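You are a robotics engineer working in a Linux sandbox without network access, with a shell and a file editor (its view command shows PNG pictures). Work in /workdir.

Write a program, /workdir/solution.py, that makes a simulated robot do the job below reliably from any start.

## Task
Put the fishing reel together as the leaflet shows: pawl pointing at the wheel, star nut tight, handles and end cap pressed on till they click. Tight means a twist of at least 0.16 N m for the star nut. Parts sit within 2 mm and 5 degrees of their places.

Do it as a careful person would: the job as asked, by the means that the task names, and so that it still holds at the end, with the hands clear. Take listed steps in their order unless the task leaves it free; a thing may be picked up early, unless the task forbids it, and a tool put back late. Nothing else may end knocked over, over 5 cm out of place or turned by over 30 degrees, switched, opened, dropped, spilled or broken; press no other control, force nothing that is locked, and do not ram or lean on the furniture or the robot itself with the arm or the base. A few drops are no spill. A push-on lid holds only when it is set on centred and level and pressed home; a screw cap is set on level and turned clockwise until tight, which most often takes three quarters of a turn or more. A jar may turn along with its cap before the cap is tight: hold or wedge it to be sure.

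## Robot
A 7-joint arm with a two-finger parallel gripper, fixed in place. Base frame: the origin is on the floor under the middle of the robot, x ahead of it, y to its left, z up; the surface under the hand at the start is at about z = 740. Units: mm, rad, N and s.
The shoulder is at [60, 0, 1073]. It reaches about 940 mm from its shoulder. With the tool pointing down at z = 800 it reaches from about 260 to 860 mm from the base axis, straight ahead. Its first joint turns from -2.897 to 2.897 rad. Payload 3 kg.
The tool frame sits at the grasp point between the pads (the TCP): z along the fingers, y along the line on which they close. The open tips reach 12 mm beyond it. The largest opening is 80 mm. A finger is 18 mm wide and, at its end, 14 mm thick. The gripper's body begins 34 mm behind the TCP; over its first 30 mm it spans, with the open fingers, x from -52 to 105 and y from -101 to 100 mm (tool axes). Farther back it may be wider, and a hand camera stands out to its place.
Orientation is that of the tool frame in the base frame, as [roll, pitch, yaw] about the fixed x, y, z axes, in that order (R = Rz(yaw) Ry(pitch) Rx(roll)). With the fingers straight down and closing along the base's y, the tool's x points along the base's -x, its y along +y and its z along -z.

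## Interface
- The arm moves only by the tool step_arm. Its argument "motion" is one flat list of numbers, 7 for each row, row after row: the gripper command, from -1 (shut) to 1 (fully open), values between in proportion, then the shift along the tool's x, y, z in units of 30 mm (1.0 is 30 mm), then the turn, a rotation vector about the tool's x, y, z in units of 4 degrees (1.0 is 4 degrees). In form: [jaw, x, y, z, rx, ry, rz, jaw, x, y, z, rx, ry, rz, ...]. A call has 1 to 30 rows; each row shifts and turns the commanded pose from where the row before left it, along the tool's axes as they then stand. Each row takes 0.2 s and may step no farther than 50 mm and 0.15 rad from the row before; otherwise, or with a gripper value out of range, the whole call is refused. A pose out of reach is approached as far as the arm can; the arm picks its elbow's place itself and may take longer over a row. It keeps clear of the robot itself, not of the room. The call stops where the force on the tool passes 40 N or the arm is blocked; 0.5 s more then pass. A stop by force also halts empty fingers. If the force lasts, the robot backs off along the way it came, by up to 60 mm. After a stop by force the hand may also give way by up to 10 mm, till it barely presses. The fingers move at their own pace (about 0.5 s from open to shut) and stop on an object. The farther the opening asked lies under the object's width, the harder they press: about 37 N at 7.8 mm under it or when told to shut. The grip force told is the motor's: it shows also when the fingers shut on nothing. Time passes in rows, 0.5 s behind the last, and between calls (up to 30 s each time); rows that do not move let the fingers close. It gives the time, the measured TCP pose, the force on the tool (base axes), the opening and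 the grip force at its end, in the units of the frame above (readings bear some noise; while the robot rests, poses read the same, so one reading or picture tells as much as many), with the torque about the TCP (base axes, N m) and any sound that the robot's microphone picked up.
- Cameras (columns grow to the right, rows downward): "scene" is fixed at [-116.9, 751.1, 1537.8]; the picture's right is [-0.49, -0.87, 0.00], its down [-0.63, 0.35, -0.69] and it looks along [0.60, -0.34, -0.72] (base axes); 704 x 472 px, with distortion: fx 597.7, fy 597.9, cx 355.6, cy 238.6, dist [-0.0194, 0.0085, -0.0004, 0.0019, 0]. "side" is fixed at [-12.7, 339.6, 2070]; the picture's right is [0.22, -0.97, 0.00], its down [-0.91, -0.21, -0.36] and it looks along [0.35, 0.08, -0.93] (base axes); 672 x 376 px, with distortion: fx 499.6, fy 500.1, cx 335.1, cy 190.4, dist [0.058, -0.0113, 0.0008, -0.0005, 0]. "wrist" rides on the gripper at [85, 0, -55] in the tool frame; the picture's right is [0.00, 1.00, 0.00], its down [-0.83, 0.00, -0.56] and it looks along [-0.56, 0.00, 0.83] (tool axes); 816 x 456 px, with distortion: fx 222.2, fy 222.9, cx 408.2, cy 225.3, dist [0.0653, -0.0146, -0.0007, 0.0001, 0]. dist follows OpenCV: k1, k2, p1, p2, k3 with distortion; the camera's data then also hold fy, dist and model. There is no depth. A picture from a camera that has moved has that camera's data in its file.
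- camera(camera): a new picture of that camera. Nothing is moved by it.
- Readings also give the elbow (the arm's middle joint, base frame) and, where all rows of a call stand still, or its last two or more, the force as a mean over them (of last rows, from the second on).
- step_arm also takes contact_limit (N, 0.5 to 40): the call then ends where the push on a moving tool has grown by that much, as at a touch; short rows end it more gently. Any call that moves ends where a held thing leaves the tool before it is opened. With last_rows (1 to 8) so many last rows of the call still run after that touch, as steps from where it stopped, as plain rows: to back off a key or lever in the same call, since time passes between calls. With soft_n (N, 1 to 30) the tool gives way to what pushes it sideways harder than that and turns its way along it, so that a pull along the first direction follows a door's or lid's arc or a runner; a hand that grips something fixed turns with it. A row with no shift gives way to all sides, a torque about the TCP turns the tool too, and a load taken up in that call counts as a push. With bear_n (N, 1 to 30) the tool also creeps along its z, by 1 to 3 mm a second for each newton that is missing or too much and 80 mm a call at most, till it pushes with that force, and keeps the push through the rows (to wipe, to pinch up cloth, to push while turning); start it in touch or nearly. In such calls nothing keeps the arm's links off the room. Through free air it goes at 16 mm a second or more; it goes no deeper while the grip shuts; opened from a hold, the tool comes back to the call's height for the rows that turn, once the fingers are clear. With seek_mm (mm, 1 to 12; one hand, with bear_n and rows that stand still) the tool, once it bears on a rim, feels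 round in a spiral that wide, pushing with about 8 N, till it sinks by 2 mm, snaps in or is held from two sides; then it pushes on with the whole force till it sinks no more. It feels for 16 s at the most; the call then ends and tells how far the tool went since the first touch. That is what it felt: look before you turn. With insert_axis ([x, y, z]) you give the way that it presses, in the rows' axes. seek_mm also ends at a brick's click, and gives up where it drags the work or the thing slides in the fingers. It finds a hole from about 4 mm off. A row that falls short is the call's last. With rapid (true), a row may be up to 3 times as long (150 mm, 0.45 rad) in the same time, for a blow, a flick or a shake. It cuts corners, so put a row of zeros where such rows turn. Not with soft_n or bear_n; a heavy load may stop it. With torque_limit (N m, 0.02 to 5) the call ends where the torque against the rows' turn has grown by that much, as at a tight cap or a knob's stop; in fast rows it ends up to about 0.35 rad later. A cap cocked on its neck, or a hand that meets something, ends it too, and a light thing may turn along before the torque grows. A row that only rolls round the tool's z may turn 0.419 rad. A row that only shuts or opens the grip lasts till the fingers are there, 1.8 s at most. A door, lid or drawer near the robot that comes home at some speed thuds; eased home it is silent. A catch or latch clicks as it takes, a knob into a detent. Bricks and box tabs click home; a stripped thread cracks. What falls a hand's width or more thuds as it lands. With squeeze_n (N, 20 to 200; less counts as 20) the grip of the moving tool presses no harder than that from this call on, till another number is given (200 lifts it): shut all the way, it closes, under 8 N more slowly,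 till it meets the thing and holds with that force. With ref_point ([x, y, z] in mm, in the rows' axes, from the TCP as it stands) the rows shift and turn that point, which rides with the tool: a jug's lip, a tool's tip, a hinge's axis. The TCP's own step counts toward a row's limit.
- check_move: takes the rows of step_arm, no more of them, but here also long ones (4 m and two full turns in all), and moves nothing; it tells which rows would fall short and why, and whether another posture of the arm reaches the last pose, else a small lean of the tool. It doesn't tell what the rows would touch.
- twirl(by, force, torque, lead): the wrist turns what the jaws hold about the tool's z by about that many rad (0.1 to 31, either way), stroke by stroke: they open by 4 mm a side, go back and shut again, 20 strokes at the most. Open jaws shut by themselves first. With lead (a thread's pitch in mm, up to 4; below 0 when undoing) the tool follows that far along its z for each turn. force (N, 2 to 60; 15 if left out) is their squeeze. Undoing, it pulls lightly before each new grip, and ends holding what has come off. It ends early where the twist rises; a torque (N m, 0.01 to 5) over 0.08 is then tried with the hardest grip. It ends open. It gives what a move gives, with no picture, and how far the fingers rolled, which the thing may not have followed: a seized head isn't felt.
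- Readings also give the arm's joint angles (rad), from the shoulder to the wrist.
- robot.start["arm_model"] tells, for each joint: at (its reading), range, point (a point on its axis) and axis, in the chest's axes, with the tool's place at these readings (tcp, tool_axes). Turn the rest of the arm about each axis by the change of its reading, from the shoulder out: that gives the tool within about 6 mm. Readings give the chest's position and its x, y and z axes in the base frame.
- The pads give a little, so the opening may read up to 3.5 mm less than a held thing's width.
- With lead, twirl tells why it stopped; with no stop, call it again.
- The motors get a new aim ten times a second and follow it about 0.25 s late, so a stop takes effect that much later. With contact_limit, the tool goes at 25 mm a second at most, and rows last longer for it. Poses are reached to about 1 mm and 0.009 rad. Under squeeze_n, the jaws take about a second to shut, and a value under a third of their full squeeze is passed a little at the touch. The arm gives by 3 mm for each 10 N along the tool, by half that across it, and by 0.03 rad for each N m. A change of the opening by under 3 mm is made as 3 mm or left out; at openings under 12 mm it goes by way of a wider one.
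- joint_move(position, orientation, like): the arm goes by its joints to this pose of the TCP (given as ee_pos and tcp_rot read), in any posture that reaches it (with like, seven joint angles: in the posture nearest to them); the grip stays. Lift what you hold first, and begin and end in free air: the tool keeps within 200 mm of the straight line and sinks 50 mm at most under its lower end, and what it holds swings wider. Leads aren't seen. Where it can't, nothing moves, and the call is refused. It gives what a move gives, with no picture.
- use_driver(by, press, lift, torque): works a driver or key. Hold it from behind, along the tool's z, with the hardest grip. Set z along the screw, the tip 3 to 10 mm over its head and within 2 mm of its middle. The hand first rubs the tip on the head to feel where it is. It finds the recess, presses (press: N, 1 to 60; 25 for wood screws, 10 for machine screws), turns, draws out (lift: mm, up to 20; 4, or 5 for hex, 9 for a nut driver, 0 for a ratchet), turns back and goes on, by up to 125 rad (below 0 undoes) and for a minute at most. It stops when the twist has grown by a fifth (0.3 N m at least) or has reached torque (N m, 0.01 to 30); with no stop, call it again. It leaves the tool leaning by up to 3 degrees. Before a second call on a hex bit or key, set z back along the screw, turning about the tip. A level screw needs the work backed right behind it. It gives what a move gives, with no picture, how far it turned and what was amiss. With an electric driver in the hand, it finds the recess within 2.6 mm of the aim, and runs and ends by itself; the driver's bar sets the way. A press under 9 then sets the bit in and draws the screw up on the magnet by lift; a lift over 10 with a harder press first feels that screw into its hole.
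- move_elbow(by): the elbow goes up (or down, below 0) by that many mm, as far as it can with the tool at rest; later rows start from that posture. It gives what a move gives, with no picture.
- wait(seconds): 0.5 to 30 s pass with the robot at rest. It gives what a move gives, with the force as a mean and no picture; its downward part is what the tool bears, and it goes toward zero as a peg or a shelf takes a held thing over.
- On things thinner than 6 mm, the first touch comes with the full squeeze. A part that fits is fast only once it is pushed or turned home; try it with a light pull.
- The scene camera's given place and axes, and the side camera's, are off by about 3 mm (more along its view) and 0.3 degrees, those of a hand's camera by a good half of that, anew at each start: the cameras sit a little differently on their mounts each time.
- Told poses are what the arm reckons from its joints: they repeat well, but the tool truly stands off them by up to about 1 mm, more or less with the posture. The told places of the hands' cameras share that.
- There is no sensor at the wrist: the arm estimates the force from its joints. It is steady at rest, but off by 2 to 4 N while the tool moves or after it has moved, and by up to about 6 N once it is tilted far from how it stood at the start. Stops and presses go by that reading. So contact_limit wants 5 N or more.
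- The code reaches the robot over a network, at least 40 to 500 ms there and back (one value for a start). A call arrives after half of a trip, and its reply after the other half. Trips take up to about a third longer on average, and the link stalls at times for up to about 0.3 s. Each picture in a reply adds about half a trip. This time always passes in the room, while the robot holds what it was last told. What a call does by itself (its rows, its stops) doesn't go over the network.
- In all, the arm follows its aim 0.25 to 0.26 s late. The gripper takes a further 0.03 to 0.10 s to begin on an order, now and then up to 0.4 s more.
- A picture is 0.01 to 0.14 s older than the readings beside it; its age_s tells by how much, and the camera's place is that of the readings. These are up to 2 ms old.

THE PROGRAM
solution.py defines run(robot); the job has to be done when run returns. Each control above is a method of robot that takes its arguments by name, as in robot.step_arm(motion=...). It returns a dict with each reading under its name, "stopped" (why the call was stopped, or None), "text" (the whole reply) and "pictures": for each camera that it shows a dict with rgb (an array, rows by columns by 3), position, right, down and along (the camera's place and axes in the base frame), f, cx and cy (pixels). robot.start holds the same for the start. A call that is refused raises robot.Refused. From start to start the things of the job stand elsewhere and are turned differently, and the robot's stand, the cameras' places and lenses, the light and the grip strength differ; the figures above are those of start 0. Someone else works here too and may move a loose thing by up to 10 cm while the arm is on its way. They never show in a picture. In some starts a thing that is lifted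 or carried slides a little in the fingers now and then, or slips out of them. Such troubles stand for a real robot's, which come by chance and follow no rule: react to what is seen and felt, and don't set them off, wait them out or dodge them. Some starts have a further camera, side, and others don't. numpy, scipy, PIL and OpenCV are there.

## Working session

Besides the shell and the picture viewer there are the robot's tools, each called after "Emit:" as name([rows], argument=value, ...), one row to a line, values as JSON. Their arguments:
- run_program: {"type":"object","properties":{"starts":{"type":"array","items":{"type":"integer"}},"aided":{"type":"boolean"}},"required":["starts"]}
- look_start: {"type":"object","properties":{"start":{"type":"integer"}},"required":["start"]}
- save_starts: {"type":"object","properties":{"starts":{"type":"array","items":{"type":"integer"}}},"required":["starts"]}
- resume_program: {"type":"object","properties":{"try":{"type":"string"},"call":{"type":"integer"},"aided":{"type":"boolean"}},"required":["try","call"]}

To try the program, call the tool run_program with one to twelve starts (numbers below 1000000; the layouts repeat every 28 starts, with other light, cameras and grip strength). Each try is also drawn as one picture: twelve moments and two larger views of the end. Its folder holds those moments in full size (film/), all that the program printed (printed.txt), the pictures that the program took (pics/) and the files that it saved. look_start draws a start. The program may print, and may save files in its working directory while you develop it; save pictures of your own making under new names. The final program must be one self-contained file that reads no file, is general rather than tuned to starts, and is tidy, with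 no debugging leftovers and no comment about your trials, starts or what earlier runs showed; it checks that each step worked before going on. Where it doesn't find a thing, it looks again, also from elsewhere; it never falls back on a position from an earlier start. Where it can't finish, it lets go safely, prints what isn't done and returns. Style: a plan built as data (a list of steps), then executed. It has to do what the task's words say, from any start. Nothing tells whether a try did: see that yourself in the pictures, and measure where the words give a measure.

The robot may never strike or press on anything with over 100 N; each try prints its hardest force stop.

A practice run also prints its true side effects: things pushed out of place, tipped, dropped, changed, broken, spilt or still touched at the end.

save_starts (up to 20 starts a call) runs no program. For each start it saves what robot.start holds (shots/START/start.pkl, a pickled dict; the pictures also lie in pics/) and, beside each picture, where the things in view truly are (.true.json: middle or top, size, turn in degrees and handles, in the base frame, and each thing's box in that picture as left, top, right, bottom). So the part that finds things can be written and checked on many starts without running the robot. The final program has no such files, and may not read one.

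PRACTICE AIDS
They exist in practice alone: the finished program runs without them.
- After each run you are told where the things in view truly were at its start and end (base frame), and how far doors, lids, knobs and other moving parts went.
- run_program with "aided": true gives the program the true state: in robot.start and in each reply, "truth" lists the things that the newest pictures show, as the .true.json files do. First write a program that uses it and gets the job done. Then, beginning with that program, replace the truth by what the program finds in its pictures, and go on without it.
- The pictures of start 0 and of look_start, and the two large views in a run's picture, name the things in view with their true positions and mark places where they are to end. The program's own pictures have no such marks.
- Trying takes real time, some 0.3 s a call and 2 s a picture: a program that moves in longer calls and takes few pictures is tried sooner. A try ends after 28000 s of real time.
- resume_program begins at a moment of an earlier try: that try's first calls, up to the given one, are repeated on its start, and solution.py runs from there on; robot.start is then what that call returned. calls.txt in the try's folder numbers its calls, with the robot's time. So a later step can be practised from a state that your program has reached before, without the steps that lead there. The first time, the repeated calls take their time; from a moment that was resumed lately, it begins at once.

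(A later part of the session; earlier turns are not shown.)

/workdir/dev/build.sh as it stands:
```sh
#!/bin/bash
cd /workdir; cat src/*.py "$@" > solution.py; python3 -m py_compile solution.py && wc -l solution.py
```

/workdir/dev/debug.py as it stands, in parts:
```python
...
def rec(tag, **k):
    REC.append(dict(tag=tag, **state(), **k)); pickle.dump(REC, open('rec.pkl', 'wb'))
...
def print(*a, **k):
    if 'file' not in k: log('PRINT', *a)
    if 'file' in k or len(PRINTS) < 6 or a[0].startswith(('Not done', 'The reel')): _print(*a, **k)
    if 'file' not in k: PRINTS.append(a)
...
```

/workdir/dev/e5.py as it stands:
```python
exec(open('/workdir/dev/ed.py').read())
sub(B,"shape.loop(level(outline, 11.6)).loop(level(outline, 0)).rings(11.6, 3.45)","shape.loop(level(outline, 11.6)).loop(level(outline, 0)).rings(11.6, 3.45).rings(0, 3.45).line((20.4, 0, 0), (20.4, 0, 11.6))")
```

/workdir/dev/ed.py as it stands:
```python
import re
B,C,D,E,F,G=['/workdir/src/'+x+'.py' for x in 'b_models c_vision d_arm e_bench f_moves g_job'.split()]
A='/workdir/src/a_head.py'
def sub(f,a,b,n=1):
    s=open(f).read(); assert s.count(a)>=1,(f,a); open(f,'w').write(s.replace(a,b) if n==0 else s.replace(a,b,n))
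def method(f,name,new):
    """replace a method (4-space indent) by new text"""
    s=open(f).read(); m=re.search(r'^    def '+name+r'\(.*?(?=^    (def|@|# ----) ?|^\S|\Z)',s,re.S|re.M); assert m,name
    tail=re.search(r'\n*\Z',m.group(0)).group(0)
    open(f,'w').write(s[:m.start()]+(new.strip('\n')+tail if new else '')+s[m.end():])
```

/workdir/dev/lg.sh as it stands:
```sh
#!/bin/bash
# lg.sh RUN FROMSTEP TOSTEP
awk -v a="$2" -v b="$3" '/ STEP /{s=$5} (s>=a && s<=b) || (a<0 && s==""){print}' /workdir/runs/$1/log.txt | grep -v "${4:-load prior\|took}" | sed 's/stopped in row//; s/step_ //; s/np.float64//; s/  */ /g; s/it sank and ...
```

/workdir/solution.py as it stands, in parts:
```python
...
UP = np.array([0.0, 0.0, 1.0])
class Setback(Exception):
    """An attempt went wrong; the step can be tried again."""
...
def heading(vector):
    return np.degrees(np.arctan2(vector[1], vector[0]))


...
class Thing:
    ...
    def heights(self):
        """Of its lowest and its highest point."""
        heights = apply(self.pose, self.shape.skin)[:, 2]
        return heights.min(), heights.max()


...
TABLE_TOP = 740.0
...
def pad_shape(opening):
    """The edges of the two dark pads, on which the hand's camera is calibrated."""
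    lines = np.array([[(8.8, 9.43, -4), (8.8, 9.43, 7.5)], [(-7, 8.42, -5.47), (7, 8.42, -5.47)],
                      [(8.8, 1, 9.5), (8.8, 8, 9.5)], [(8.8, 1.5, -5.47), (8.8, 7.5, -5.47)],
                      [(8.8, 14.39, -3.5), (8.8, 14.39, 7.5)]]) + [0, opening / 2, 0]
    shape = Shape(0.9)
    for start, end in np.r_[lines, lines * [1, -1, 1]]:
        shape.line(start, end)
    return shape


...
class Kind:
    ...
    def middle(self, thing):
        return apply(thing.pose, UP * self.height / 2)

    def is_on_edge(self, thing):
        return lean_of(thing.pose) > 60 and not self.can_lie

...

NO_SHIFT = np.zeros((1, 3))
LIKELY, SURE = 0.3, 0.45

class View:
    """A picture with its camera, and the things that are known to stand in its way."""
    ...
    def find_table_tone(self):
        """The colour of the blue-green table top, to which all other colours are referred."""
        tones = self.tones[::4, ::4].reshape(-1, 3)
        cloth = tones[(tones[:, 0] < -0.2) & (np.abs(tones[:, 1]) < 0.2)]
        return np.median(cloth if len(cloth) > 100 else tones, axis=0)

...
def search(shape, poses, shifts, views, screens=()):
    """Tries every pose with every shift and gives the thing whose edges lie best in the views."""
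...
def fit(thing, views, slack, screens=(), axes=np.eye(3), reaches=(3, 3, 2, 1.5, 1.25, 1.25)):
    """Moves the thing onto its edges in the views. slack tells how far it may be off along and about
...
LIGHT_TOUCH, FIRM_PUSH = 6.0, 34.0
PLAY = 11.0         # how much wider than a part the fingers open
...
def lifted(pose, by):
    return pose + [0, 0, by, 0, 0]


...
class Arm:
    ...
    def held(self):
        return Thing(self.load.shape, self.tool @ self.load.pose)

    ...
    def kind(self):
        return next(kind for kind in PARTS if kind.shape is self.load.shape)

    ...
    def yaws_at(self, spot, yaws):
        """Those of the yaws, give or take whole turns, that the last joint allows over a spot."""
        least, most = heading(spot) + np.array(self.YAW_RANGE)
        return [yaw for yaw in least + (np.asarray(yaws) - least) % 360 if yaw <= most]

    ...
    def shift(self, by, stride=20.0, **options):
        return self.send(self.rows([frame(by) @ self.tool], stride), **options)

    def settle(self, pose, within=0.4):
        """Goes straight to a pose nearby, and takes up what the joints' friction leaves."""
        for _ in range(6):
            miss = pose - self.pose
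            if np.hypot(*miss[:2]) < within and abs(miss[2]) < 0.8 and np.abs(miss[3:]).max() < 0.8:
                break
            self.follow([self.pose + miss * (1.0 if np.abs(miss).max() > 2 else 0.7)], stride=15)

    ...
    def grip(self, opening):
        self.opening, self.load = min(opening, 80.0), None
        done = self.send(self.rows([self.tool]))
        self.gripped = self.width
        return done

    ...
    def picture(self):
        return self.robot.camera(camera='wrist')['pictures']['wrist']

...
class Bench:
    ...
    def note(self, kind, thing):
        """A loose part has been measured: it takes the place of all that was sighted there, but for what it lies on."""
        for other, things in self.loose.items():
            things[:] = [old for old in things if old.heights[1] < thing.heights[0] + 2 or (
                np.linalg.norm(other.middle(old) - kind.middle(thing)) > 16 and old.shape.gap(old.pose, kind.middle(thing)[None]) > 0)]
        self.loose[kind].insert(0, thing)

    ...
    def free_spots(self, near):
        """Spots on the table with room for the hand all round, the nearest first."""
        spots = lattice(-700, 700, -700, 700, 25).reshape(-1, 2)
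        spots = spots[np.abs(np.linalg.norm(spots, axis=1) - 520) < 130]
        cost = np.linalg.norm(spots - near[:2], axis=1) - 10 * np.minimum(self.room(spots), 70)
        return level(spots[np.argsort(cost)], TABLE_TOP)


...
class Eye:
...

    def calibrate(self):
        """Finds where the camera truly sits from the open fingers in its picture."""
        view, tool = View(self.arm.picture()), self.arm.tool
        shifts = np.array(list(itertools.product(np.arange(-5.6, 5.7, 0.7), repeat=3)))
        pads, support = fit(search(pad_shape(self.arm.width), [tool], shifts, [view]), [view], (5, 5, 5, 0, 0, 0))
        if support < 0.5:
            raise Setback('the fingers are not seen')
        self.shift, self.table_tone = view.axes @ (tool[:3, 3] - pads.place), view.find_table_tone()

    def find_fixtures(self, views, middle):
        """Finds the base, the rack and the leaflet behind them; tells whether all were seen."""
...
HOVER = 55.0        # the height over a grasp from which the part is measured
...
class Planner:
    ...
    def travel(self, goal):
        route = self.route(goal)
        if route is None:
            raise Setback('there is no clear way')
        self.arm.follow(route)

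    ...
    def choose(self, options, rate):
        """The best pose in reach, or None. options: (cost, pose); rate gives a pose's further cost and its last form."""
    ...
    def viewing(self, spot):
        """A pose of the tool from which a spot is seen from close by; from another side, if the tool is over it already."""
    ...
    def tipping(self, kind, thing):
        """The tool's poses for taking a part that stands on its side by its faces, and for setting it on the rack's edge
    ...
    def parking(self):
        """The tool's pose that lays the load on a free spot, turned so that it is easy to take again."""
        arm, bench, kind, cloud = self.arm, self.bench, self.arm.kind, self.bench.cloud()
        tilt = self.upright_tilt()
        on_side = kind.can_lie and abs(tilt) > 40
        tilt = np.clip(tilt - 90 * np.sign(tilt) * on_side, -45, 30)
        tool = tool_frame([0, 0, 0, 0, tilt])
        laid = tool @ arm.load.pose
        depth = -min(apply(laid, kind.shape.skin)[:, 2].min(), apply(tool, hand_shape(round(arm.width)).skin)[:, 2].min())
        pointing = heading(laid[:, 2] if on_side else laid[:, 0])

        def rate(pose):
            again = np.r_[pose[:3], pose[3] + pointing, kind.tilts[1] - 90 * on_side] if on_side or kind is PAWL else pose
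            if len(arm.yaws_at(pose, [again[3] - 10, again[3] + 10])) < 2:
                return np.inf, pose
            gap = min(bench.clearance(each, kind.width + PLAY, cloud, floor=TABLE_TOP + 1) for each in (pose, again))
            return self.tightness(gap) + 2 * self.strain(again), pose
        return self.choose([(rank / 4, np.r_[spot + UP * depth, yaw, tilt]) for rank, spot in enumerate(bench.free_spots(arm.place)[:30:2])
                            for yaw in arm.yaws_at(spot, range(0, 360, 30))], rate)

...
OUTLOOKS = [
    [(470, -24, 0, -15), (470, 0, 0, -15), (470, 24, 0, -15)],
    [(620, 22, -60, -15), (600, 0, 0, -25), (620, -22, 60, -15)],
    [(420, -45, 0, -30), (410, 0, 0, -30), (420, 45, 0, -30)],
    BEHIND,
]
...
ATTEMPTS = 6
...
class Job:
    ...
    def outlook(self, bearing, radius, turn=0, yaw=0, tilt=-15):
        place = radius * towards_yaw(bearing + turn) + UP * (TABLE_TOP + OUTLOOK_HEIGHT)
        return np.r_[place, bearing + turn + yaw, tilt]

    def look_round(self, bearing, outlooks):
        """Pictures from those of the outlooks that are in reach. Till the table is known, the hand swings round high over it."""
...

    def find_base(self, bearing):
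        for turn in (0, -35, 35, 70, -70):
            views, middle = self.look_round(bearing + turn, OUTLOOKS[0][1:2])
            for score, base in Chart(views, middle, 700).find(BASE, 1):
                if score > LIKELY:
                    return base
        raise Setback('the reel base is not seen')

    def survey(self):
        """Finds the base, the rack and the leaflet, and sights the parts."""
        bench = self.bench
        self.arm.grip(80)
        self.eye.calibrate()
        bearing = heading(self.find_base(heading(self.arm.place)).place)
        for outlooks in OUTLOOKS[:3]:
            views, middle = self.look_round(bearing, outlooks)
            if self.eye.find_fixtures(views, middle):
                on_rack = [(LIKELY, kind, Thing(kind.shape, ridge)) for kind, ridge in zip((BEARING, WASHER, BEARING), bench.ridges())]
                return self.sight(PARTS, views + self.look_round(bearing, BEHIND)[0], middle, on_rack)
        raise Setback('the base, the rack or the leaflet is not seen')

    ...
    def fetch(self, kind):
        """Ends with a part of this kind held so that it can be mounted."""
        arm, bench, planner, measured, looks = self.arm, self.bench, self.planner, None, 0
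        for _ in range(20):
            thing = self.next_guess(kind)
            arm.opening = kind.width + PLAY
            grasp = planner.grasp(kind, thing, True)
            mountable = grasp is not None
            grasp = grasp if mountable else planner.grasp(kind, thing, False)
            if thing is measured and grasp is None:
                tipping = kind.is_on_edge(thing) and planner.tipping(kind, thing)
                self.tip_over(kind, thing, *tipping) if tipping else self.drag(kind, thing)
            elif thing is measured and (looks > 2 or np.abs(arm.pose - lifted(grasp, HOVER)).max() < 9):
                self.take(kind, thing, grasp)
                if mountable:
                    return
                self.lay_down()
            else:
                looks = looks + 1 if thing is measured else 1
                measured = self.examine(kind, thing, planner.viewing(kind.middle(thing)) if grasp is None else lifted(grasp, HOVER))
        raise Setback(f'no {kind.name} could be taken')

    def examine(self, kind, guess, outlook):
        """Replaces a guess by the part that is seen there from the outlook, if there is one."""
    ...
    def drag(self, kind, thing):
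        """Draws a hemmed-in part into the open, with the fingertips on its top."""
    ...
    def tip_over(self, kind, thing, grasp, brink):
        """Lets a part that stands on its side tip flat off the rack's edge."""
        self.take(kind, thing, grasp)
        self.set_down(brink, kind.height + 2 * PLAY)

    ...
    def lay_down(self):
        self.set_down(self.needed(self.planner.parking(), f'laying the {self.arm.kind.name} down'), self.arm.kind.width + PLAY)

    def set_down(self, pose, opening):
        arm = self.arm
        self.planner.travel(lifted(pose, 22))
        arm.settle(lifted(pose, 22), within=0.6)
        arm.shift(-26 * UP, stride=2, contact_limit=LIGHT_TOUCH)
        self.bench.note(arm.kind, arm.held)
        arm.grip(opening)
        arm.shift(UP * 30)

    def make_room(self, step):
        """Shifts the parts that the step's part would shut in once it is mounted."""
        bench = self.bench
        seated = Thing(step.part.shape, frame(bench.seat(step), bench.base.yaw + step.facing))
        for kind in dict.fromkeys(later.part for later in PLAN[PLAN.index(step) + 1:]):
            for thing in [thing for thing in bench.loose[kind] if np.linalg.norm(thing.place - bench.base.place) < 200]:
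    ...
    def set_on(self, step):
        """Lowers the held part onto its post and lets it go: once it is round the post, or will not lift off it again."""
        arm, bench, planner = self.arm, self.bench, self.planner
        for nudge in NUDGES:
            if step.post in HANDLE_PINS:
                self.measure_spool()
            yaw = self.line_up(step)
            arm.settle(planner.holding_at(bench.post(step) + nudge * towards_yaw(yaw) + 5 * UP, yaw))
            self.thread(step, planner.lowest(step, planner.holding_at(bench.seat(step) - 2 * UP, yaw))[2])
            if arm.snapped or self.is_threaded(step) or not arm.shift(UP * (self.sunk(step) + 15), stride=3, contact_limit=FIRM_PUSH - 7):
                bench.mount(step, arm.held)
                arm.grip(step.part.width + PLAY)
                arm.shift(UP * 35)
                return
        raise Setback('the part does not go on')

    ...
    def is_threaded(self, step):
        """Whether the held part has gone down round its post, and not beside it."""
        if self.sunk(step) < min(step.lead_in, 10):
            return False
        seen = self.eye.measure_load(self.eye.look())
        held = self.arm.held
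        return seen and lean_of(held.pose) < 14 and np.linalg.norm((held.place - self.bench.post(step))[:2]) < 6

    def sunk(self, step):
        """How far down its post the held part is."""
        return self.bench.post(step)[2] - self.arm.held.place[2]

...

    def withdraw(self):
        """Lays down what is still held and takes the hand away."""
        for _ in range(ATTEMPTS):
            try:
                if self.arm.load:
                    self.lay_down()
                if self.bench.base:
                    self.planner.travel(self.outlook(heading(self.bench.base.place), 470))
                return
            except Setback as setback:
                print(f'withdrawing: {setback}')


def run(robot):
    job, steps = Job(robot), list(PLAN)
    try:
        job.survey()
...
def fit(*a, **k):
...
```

```bash
cd /workdir; for d in runs/037_*; do echo -n "$d: "; grep " spool \[" $d/log.txt | sed 's/.* spool //' | tr '\n' ';' | cut -c1-330; echo; done; ls runs/037_start106; cat runs/037_start106/printed.txt | tail -5
```

```text
runs/037_start100: [0.8 0.5] [93.3] [93];[0.8 0.5] [94.2] [94];[0.8 0.5] [89.5] [89];[0.6 0.4] [89.3] [89];[0.8 0.7] [89.4] [89];[0.8 0.8] [87.6] [88];[0.8 0.7] [87.5] [88];[0.8 0.8] [90.4] [90];[0.8 0.7] [90.3] [90];

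runs/037_start101: [0.7 0.5] [89.9] [90];[0.6 0.4] [90.5] [90];[0.7 0.6] [90.7] [90];[0.7 0.7] [91.2] [91];

runs/037_start102: [0.8 0.6] [90.6] [90];[0.8 0.4] [90.5] [90];[0.8 0.7] [90.8] [90];[0.8 0.8] [90.6] [91];

runs/037_start103: [0.8 0.7] [87.0] [87];[0.8 0.6] [86.9] [87];[0.8 0.5] [87.1] [87];[0.8 0.5] [88.6] [89];[0.6 0.3] [88.6] [89];[0.8 0.7] [88.5] [89];[0.8 0.8] [88.6] [89];

runs/037_start104: [0.8 0.5] [89.9] [90];[0.8 0.4] [88.5] [89];[0.8 0.7] [88.4] [89];[0.8 0.8] [89.7] [90];

runs/037_start105: [0.8 0.4] [89.9] [90];[0.6 0.4] [91.3] [92];[0.8 0.6] [91.4] [92];[0.8 0.7] [91.2] [91];

runs/037_start106: [0.7 0.5] [92.0] [91];[0.7 0.4] [92.3] [92];[0.8 0.7] [92.8] [92];[0.7 0.8] [91.6] [91];

runs/037_start86: [0.8 0.3] [91.6] [90];[0.8 0.5] [89.9] [90];[0.8 0.6] [91.3] [90];[0.6 0.4] [93.7] [92];[0.6 0.4] [91.3] [92];[0.7 0.4] [93.3] [92];[0.6 0.4] [91.3] [92];[0.8 0.8] [92.1] [92];[0.8 0.7] [90.2] [90];[0.8 0.7] [90.2] [90];

runs/037_start92: [0.8 0.7] [88.3] [88];[0.7 0.4] [88.6] [89];[0.8 0.7] [88.6] [89];[0.8 0.7] [88.3] [88];

runs/037_start97: [0.7 0.6] [90.1] [90];[0.7 0.4] [89.7] [90];[0.8 0.7] [89.6] [90];[0.7 0.8] [89.4] [89];

runs/037_start98: [0.7 0.5] [91.1] [91];[0.7 0.5] [94.8] [95];[0.6 0.4] [94.9] [95];[0.7 0.4] [89.9] [90];[0.6 0.4] [89.9] [90];[0.8 0.7] [89.5] [90];[0.8 0.8] [89.4] [89];

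runs/037_start99: [0.8 0.5] [90.1] [90];[0.7 0.4] [90.7] [91];[0.8 0.7] [90.7] [91];[0.8 0.8] [89.8] [90];

calls.txt
film
film.png
log.txt
pics
printed.txt
rec.pkl
solution.py
The reel is put together.
clock 846.5 real 1022 cpu 55
```

```bash
cd /workdir; W=170 dev/lg.sh 037_start106 5 5 | head -50; echo; W=170 dev/lg.sh 037_start98 8 8 | head -50; python3 - <<'EOF'
import pickle
R=pickle.load(open('/workdir/runs/037_start106/rec.pkl','rb'))
for r in R:
    t=[t for t in r['truth'] if 'leaflet' in t['name']]
    if t and r['tag']=='look': print(r['pic'],r['step'],t[0]['centre'],t[0]['yaw'],end=' | ')
EOF
```

```text
180 p30 337s STEP 5 washer on the spindle
181 p30 337s plan grasp [697.7 194.7 765.1 15. 0. ] (True,)
183 p31 342s measure washer 0.4 [699.4 194.9 756.4] lean 29 ERR [ 1.4 -0.1 -0.6] tilt 27
183 p31 342s measure washer 0.02 [708.8 132.2 760.2] lean 50 ERR [ 10.8 -62.8 3.2] tilt 27
183 p31 342s measure washer 0.0 None
184 p31 342s plan grasp [699.2 198.7 767. 92.4 -28.5] (True,)
186 p32 350s measure washer 0.83 [699.6 196.4 755.9] lean 26 ERR [ 1.6 1.4 -1.1] tilt 27
187 p32 350s plan grasp [699.7 200. 766. 88.7 -26.4] (True,)
192 p32 360s [699.5 200.6 765.9] F [-1. 1.1 1.1] w 41.0 5: TOUCH 
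195 p32 363s plan mounting [648.7 -31.2 855.7 0. 0.3] 
197 p33 368s load [0.64, 0.64] [-1.3 0. 13.2] [649.6 -31.5 903.3] lean 0 ERR [ 2.6 -0.5 -0.7] tilt 2
197 p33 368s base [650. -31.2 740. ] 0.2
202 p33 377s [649.6 -31. 891.2] F [1.5 0.8 0.5] w 28.3 12: TOUCH 
202 p33 377s seek from [ 0.9 0.2 -2. ]
203 p33 382s [650.9 -29.9 854.8] F [-1.1 -0.2 0.7] w 28.3 3: SANK 
204 p34 382s load [0.46, 0.42] [-1.2 0.5 13.5] [652.1 -29.5 843.3] lean 1 ERR [ 2.1 -0.5 -0.7] tilt 2
204 p34 382s release [ 2.1 1.7 -38.7]
207 p35 386s base [649.9 -31. 740. ] 0.2
207 p35 386s inspect 0.7 -0.5 [649.9 -30. 844.5] lean 0 ERR [-0.1 -0. 0.5] tilt 0

286 p44 555s STEP 8 handle on the right pin
287 p44 555s plan grasp [572.7 -14.2 757.5 161. -32.5] (True,)
289 p45 562s measure handle 0.69 [584.4 -16. 751.4] lean 87 ERR [ 2.4 -1. 0.4] tilt 88 dyaw 0
289 p45 562s plan grasp None (True,)
289 p45 562s plan grasp None (False,)
290 p45 562s plan dragging (array([584.4, -16. , 775.8, 20. , 0. ]), array([-60., 0., 0.])) 
294 p45 575s [571.3 -17.7 774.3] F [1.1 0.5 2.5] w 0.0 7: the force on the tool passed its limit at 40 N (the readings are from after the stop) 
296 p45 576s plan grasp [531. -18.5 757.1 -20.9 -25.5] (True,)
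298 p46 579s measure handle 0.0 [537.1 -6.2 751.4] lean 87 ERR [-37.9 9.8 0.4] tilt 86 dyaw -66
298 p46 579s measure handle 0.69 [575.7 -16.1 751.4] lean 88 ERR [ 0.7 -0.1 0.4] tilt 86 dyaw -81
298 p46 579s measure handle 0.0 None
298 p46 579s plan grasp None (True,)
299 p46 579s plan grasp [582.2 -18.7 757.5 -21.6 32. ] (False,)
301 p47 584s measure handle 0.59 [574.4 -14.4 751.4] lean 88 ERR [-0.6 1.6 0.4] tilt 86 dyaw -81
301 p47 584s plan grasp None (True,)
302 p47 584s plan grasp [580.9 -17.1 757.5 -22.3 32. ] (False,)
306 p47 591s [580.9 -17.3 754.8] F [0.2 0. 0.8] w 33.0 6: TOUCH 
309 p47 593s plan parking [525. -75. 755. -90. 29.6] 
311 p47 601s [525.3 -75.1 754.3] F [-1.2 0.6 -0.3] w 21.1 14: TOUCH 
311 p47 601s release [-173.9 -67.8 -89.3]
314 p47 603s plan grasp [525.3 -74.9 757.6 -90.1 -35. ] (True,)
316 p48 607s measure handle 0.78 [526.1 -67.8 751.4] lean 87 ERR [1.1 1.2 0.4] tilt 86 dyaw -81
317 p48 607s plan grasp [526. -74.8 757.5 -90.8 -32.5] (True,)
321 p48 614s [526.4 -75.6 755.9] F [-0.7 1.3 1.8] w 33.2 6: TOUCH 
324 p48 616s plan viewing [698.6 69.6 926. 0. 0. ] 
326 p49 621s base [698.6 70.3 740. ] -0.1
326 p49 621s spool [0.7 0.5] [91.1] [91]
327 p49 621s plan mounting [697.5 12.5 847.5 60. 54.9] 
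329 p50 626s load [0.39, 0.41] [17.3 -0.8 17.7] [700. 16.4 877.2] lean 1 ERR [1. 2.4 1.2] tilt 2
329 p50 626s base [699.3 70.1 740. ] -0.1
331 p50 630s [697.9 12.8 864. ] F [-0.6 -0.8 0.1] w 21.1 12: TOUCH 
331 p50 630s seek from [ 0.4 0.3 -0.9]
332 p50 649s [701.4 12.1 848.3] F [-2. 0.4 10.3] w 21.1 
333 p51 649s load [0.63, 0.63] [17.7 -0.3 18. ] [703.7 15.7 839. ] lean 1 ERR [ 0.7 0.7 -0. ] tilt 4
333 p51 649s release [ 3.4 -0.1 -17. ]
336 p52 652s base [699.2 70.2 740. ] -0.2
336 p52 652s inspect 0.35 1.3 [701.6 15.1 840.8] lean 1 ERR [-2.4 -1.9 -0.2] tilt 0
337 p52 652s plan pressing [700.1 16.1 867. 10. 0. ] 
343 p52 660s [701.2 15.6 866.5] F [-1. 0.7 11.6] w 0.0 
344 p52 661s [701.2 14.7 865.8] F [-0.6 -1. 13.2] w 0.0 ['heard: snap'] 
345 p52 662s pressed -1.2
346 p53 662s base [699.2 70.6 740. ] -0.1
346 p53 662s inspect 0.52 3.5 [701.1 16.6 843. ] lean 3 ERR [-3.9 0.6 4. ] tilt 0
347 p53 662s plan viewing [699.2 70.6 926. 0. 0. ] 
349 p54 664s base [699.1 70.2 740. ] -0.0
349 p54 664s spool [0.7 0.5] [94.8] [95]
350 p54 664s plan viewing [699.1 70.2 926. 60. 0. ] 
352 p55 668s base [699.5 70. 740. ] -0.1
352 p55 668s spool [0.6 0.4] [94.9] [95]
365 p55 683s plan viewing [699.5 70. 926. 0. 0. ] 
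4 None [868.0, -35.0, 873.0] -94.0 | 6 None [868.0, -35.0, 873.0] -94.0 | 7 None [868.0, -35.0, 873.0] -94.0 | 8 0 [868.0, -35.0, 873.0] -94.0 | 9 0 [868.0, -35.0, 873.0] -94.0 | 10 0 [868.0, -35.0, 873.0] -94.0 | 11 0 [868.0, -35.0, 873.0] -94.0 | 12 1 [868.0, -35.0, 873.0] -94.0 | 13 1 [868.0, -35.0, 873.0] -94.0 | 14 1 [868.0, -35.0, 873.0] -94.0 | 15 1 [868.0, -35.0, 873.0] -94.0 | 16 1 [868.0, -35.0, 873.0] -94.0 | 17 2 [868.0, -35.0, 873.0] -94.0 | 18 2 [868.0, -35.0, 873.0] -94.0 | 19 2 [868.0, -35.0, 873.0] -94.0 | 20 2 [868.0, -35.0, 873.0] -94.0 | 21 3 [868.0, -35.0, 873.0] -94.0 | 22 3 [868.0, -35.0, 873.0] -94.0 | 23 3 [868.0, -35.0, 873.0] -94.0 | 24 3 [868.0, -35.0, 873.0] -94.0 | 25 3 [868.0, -35.0, 873.0] -94.0 | 26 3 [868.0, -35.0, 873.0] -94.0 | 27 4 [868.0, -35.0, 873.0] -94.0 | 28 4 [868.0, -35.0, 873.0] -94.0 | 29 4 [868.0, -35.0, 873.0] -94.0 | 30 4 [868.0, -35.0, 873.0] -94.0 | 31 5 [868.0, -35.0, 873.0] -94.0 | 32 5 [868.0, -35.0, 873.0] -94.0 | 33 5 [868.0, -35.0, 873.0] -94.0 | 34 5 [868.0, -35.0, 873.0] -94.0 | 35 5 [868.0, -35.0, 873.0] -94.0 | 37 6 [868.0, -35.0, 873.0] -94.0 | 38 6 [868.0, -35.0, 873.0] -94.0 | 39 6 [868.0, -35.0, 873.0] -94.0 | 41 7 [868.0, -35.0, 873.0] -94.0 | 42 7 [868.0, -35.0, 873.0] -94.0 | 43 7 [868.0, -35.0, 873.0] -94.0 | 44 7 [868.0, -35.0, 873.0] -94.0 | 45 8 [868.0, -35.0, 873.0] -94.0 | 46 8 [868.0, -35.0, 873.0] -94.0 | 47 8 [868.0, -35.0, 873.0] -94.0 | 48 8 [868.0, -35.0, 873.0] -94.0 | 49 8 [868.0, -35.0, 873.0] -94.0 | 50 8 [868.0, -35.0, 873.0] -94.0 | 51 8 [868.0, -35.0, 873.0] -94.0 | 52 8 [868.0, -35.0, 873.0] -94.0 | 53 8 [868.0, -35.0, 873.0] -94.0 | 54 8 [868.0, -35.0, 873.0] -94.0 | 55 8 [868.0, -35.0, 873.0] -94.0 | 57 9 [868.0, -35.0, 873.0] -94.0 | 58 9 [868.0, -35.0, 873.0] -94.0 | 59 9 [868.0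, -35.0, 873.0] -94.0 | 60 9 [868.0, -35.0, 873.0] -94.0 | 61 9 [868.0, -35.0, 873.0] -94.0 | 62 9 [868.0, -35.0, 873.0] -94.0 | 63 10 [868.0, -35.0, 873.0] -94.0 | 64 10 [868.0, -35.0, 873.0] -94.0 | 65 10 [868.0, -35.0, 873.0] -94.0 | 66 10 [868.0, -35.0, 873.0] -94.0 | 67 10 [868.0, -35.0, 873.0] -94.0 | 
```

View /workdir/runs/037_start106/film.png

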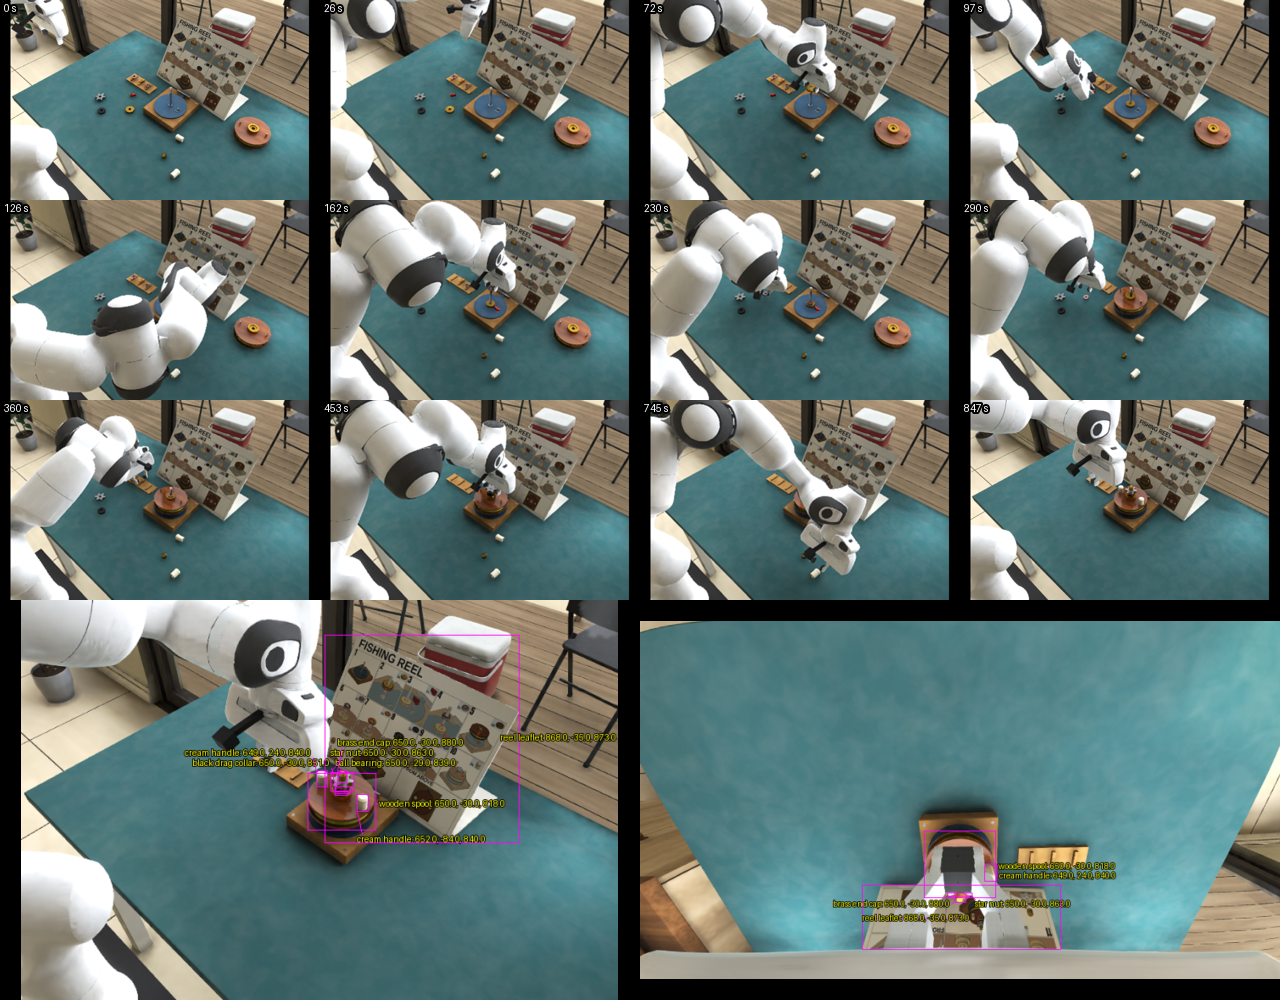

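```bash
cd /workdir; dev/build.sh; python3 - <<'EOF'
import ast,re,collections
s=open('/workdir/solution.py').read(); T=ast.parse(s)
defs=set()
for n in ast.walk(T):
    if isinstance(n,(ast.FunctionDef,ast.ClassDef)): defs.add(n.name)
    if isinstance(n,ast.Name) and isinstance(n.ctx,ast.Store): defs.add(n.id)
    if isinstance(n,ast.Attribute) and isinstance(n.ctx,ast.Store): defs.add(n.attr)
    if isinstance(n,ast.alias): defs.add((n.asname or n.name))
print('used once:',[d for d in sorted(defs) if len(re.findall(r'\b'+re.escape(d)+r'\b',s))<2])
for f in ast.walk(T):
    if isinstance(f,ast.FunctionDef):
        st={n.id for n in ast.walk(f) if isinstance(n,ast.Name) and isinstance(n.ctx,ast.Store)}|{a.arg for a in f.args.args}
        ld={n.id for n in ast.walk(f) if isinstance(n,ast.Name) and isinstance(n.ctx,ast.Load)}
        u=st-ld-{'_','self'}
        if u: print(f.name,'unused',u)
print('long lines',[(i+1,len(l)) for i,l in enumerate(s.splitlines()) if len(l)>135])
print(re.findall(r'open\(|truth|pickle|start \d|trial|debug',s))
EOF
grep -n "#" solution.py | grep -v "# ----"
```

```text
1724 solution.py
used once: ['NO_SHIFT', '__str__', 'run']
fetch unused {'bench'}
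long lines [(1258, 139), (1510, 138)]
[]
204:# Colours as (mean, spread) of [log red/green, log blue/green, log green], less the table's.
205:# Some have several means: matt, gleaming and shaded, or from afar and from close by.
642:PLAY = 11.0         # how much wider than a part the fingers open
1067:HOVER = 55.0        # the height over a grasp from which the part is measured
1068:ASTRIDE = 15.0      # the opening with which the fingertips pass down the spindle
1069:PALM_ROOM = 31.0    # how far the grasp point may go below the spindle's top
1292:# Rounds of outlooks over the table: (radius, bearing from the reel's, the tool's yaw from that bearing, tilt).
1301:# Where a hole is sought, one try after the other, along the line of sight: the camera is least sure of that.
1304:SEAT_DOUBT = 3.5    # how far above its seat a part that is home may be seen or felt
```

```bash
cd /workdir; cat > /tmp/e2.py <<'EOF'
exec(open('/workdir/dev/ed.py').read())
sub(C,'NO_SHIFT = np.zeros((1, 3))\n','')
sub(G,'arm, bench, planner, measured, looks = self.arm, self.bench, self.planner, None, 0','arm, planner, measured, looks = self.arm, self.planner, None, 0')
method(E,'calibrate','''
    def calibrate(self):
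        """Finds where the camera truly sits from the open fingers in its picture; tells whether they were seen."""
        view, tool = View(self.arm.picture()), self.arm.tool
        shifts = np.array(list(itertools.product(np.arange(-5.6, 5.7, 0.7), repeat=3)))
        pads, support = fit(search(pad_shape(self.arm.width), [tool], shifts, [view]), [view], (5, 5, 5, 0, 0, 0))
        self.shift, self.table_tone = view.axes @ (tool[:3, 3] - pads.place), view.find_table_tone()
        return support >= 0.5
''')
sub(G,'''    def find_base(self, bearing):''','''    def calibrate(self):
        """Calibrates the camera on the open fingers, if need be against another background."""
        self.arm.grip(80)
        for turn in (-20, 40, -20):
            if self.eye.calibrate():
                return
            self.look_round(heading(self.arm.place) + turn, OUTLOOKS[0][1:2])
        raise Setback('the fingers are not seen')

    def find_base(self, bearing):''')
sub(G,'''        self.arm.grip(80)
        self.eye.calibrate()
        bearing =''','''        self.calibrate()
        bearing =''')
method(G,'set_down','''
    def set_down(self, pose, opening):
        self.planner.travel(lifted(pose, 22))
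        self.arm.settle(lifted(pose, 22), within=0.6)
        self.let_go(26, opening)

    def let_go(self, depth, opening):
        """Lowers the held part till it touches, by that depth at most, and leaves it there."""
        arm = self.arm
        arm.shift(-depth * UP, stride=2, contact_limit=LIGHT_TOUCH)
        self.bench.note(arm.kind, arm.held)
        arm.grip(opening)
        arm.shift(UP * 30)
''')
method(G,'withdraw','''
    def withdraw(self):
        """Lays down what is still held, on a free spot or else right where it is, and takes the hand away."""
        arm = self.arm
        for attempt in range(ATTEMPTS):
            try:
                if arm.load and attempt < ATTEMPTS // 2:
                    self.lay_down()
                elif arm.load:
                    self.let_go(arm.held.heights[0] - TABLE_TOP + 4, arm.kind.width + PLAY)
                if self.bench.base:
                    self.planner.travel(self.outlook(heading(self.bench.base.place), 470))
                return
            except Setback as setback:
                print(f'withdrawing: {setback}')
''')
sub(G,'''                measured = self.examine(kind, thing, planner.viewing(kind.middle(thing)) if grasp is None else lifted(grasp, HOVER))''',
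'''                outlook = planner.viewing(kind.middle(thing)) if grasp is None else lifted(grasp, HOVER)
                measured = self.examine(kind, thing, outlook)''')
sub(G,'''                tipping = kind.is_on_edge(thing) and planner.tipping(kind, thing)
                self.tip_over(kind, thing, *tipping) if tipping else self.drag(kind, thing)
''','''                tipping = kind.is_on_edge(thing) and planner.tipping(kind, thing)
                if tipping:
                    self.tip_over(kind, thing, *tipping)
                else:
                    self.drag(kind, thing)
''')
sub(G,'''            if arm.snapped or self.is_threaded(step) or not arm.shift(UP * (self.sunk(step) + 15), stride=3, contact_limit=FIRM_PUSH - 7):
''','''            if arm.snapped or self.is_threaded(step) or not self.lift_off(step):
''')
sub(G,'''    def sunk(self, step):''','''    def lift_off(self, step):
        """Raises the held part over its post again; tells whether it came."""
        return self.arm.shift(UP * (self.sunk(step) + 15), stride=3, contact_limit=FIRM_PUSH - 7)

    def sunk(self, step):''')
sub(F,'''        return self.choose([(rank / 4, np.r_[spot + UP * depth, yaw, tilt]) for rank, spot in enumerate(bench.free_spots(arm.place)[:30:2])
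                            for yaw in arm.yaws_at(spot, range(0, 360, 30))], rate)''','''        spots = bench.free_spots(arm.place)[:30:2]
        return self.choose([(rank / 4, np.r_[spot + UP * depth, yaw, tilt]) for rank, spot in enumerate(spots)
                            for yaw in arm.yaws_at(spot, range(0, 360, 30))], rate)''')
EOF
python3 /tmp/e2.py; dev/build.sh; awk 'length>132{print NR": "length}' solution.py; python3 -c "
import solution; print([str(s) for s in solution.PLAN])"; cp solution.py dev/v038.py
```

```text
1746 solution.py
844: 135
903: 133
1008: 134
1199: 135
1361: 135
1372: 134
1579: 133
['click wheel on the spindle', 'pawl on the pawl pin', 'bearing on the spindle', 'spool on the spindle', 'bearing on the spindle', 'washer on the spindle', 'collar on the spindle', 'star nut on the spindle', 'handle on the right pin', 'handle on the left pin', 'end cap on the spindle']
```

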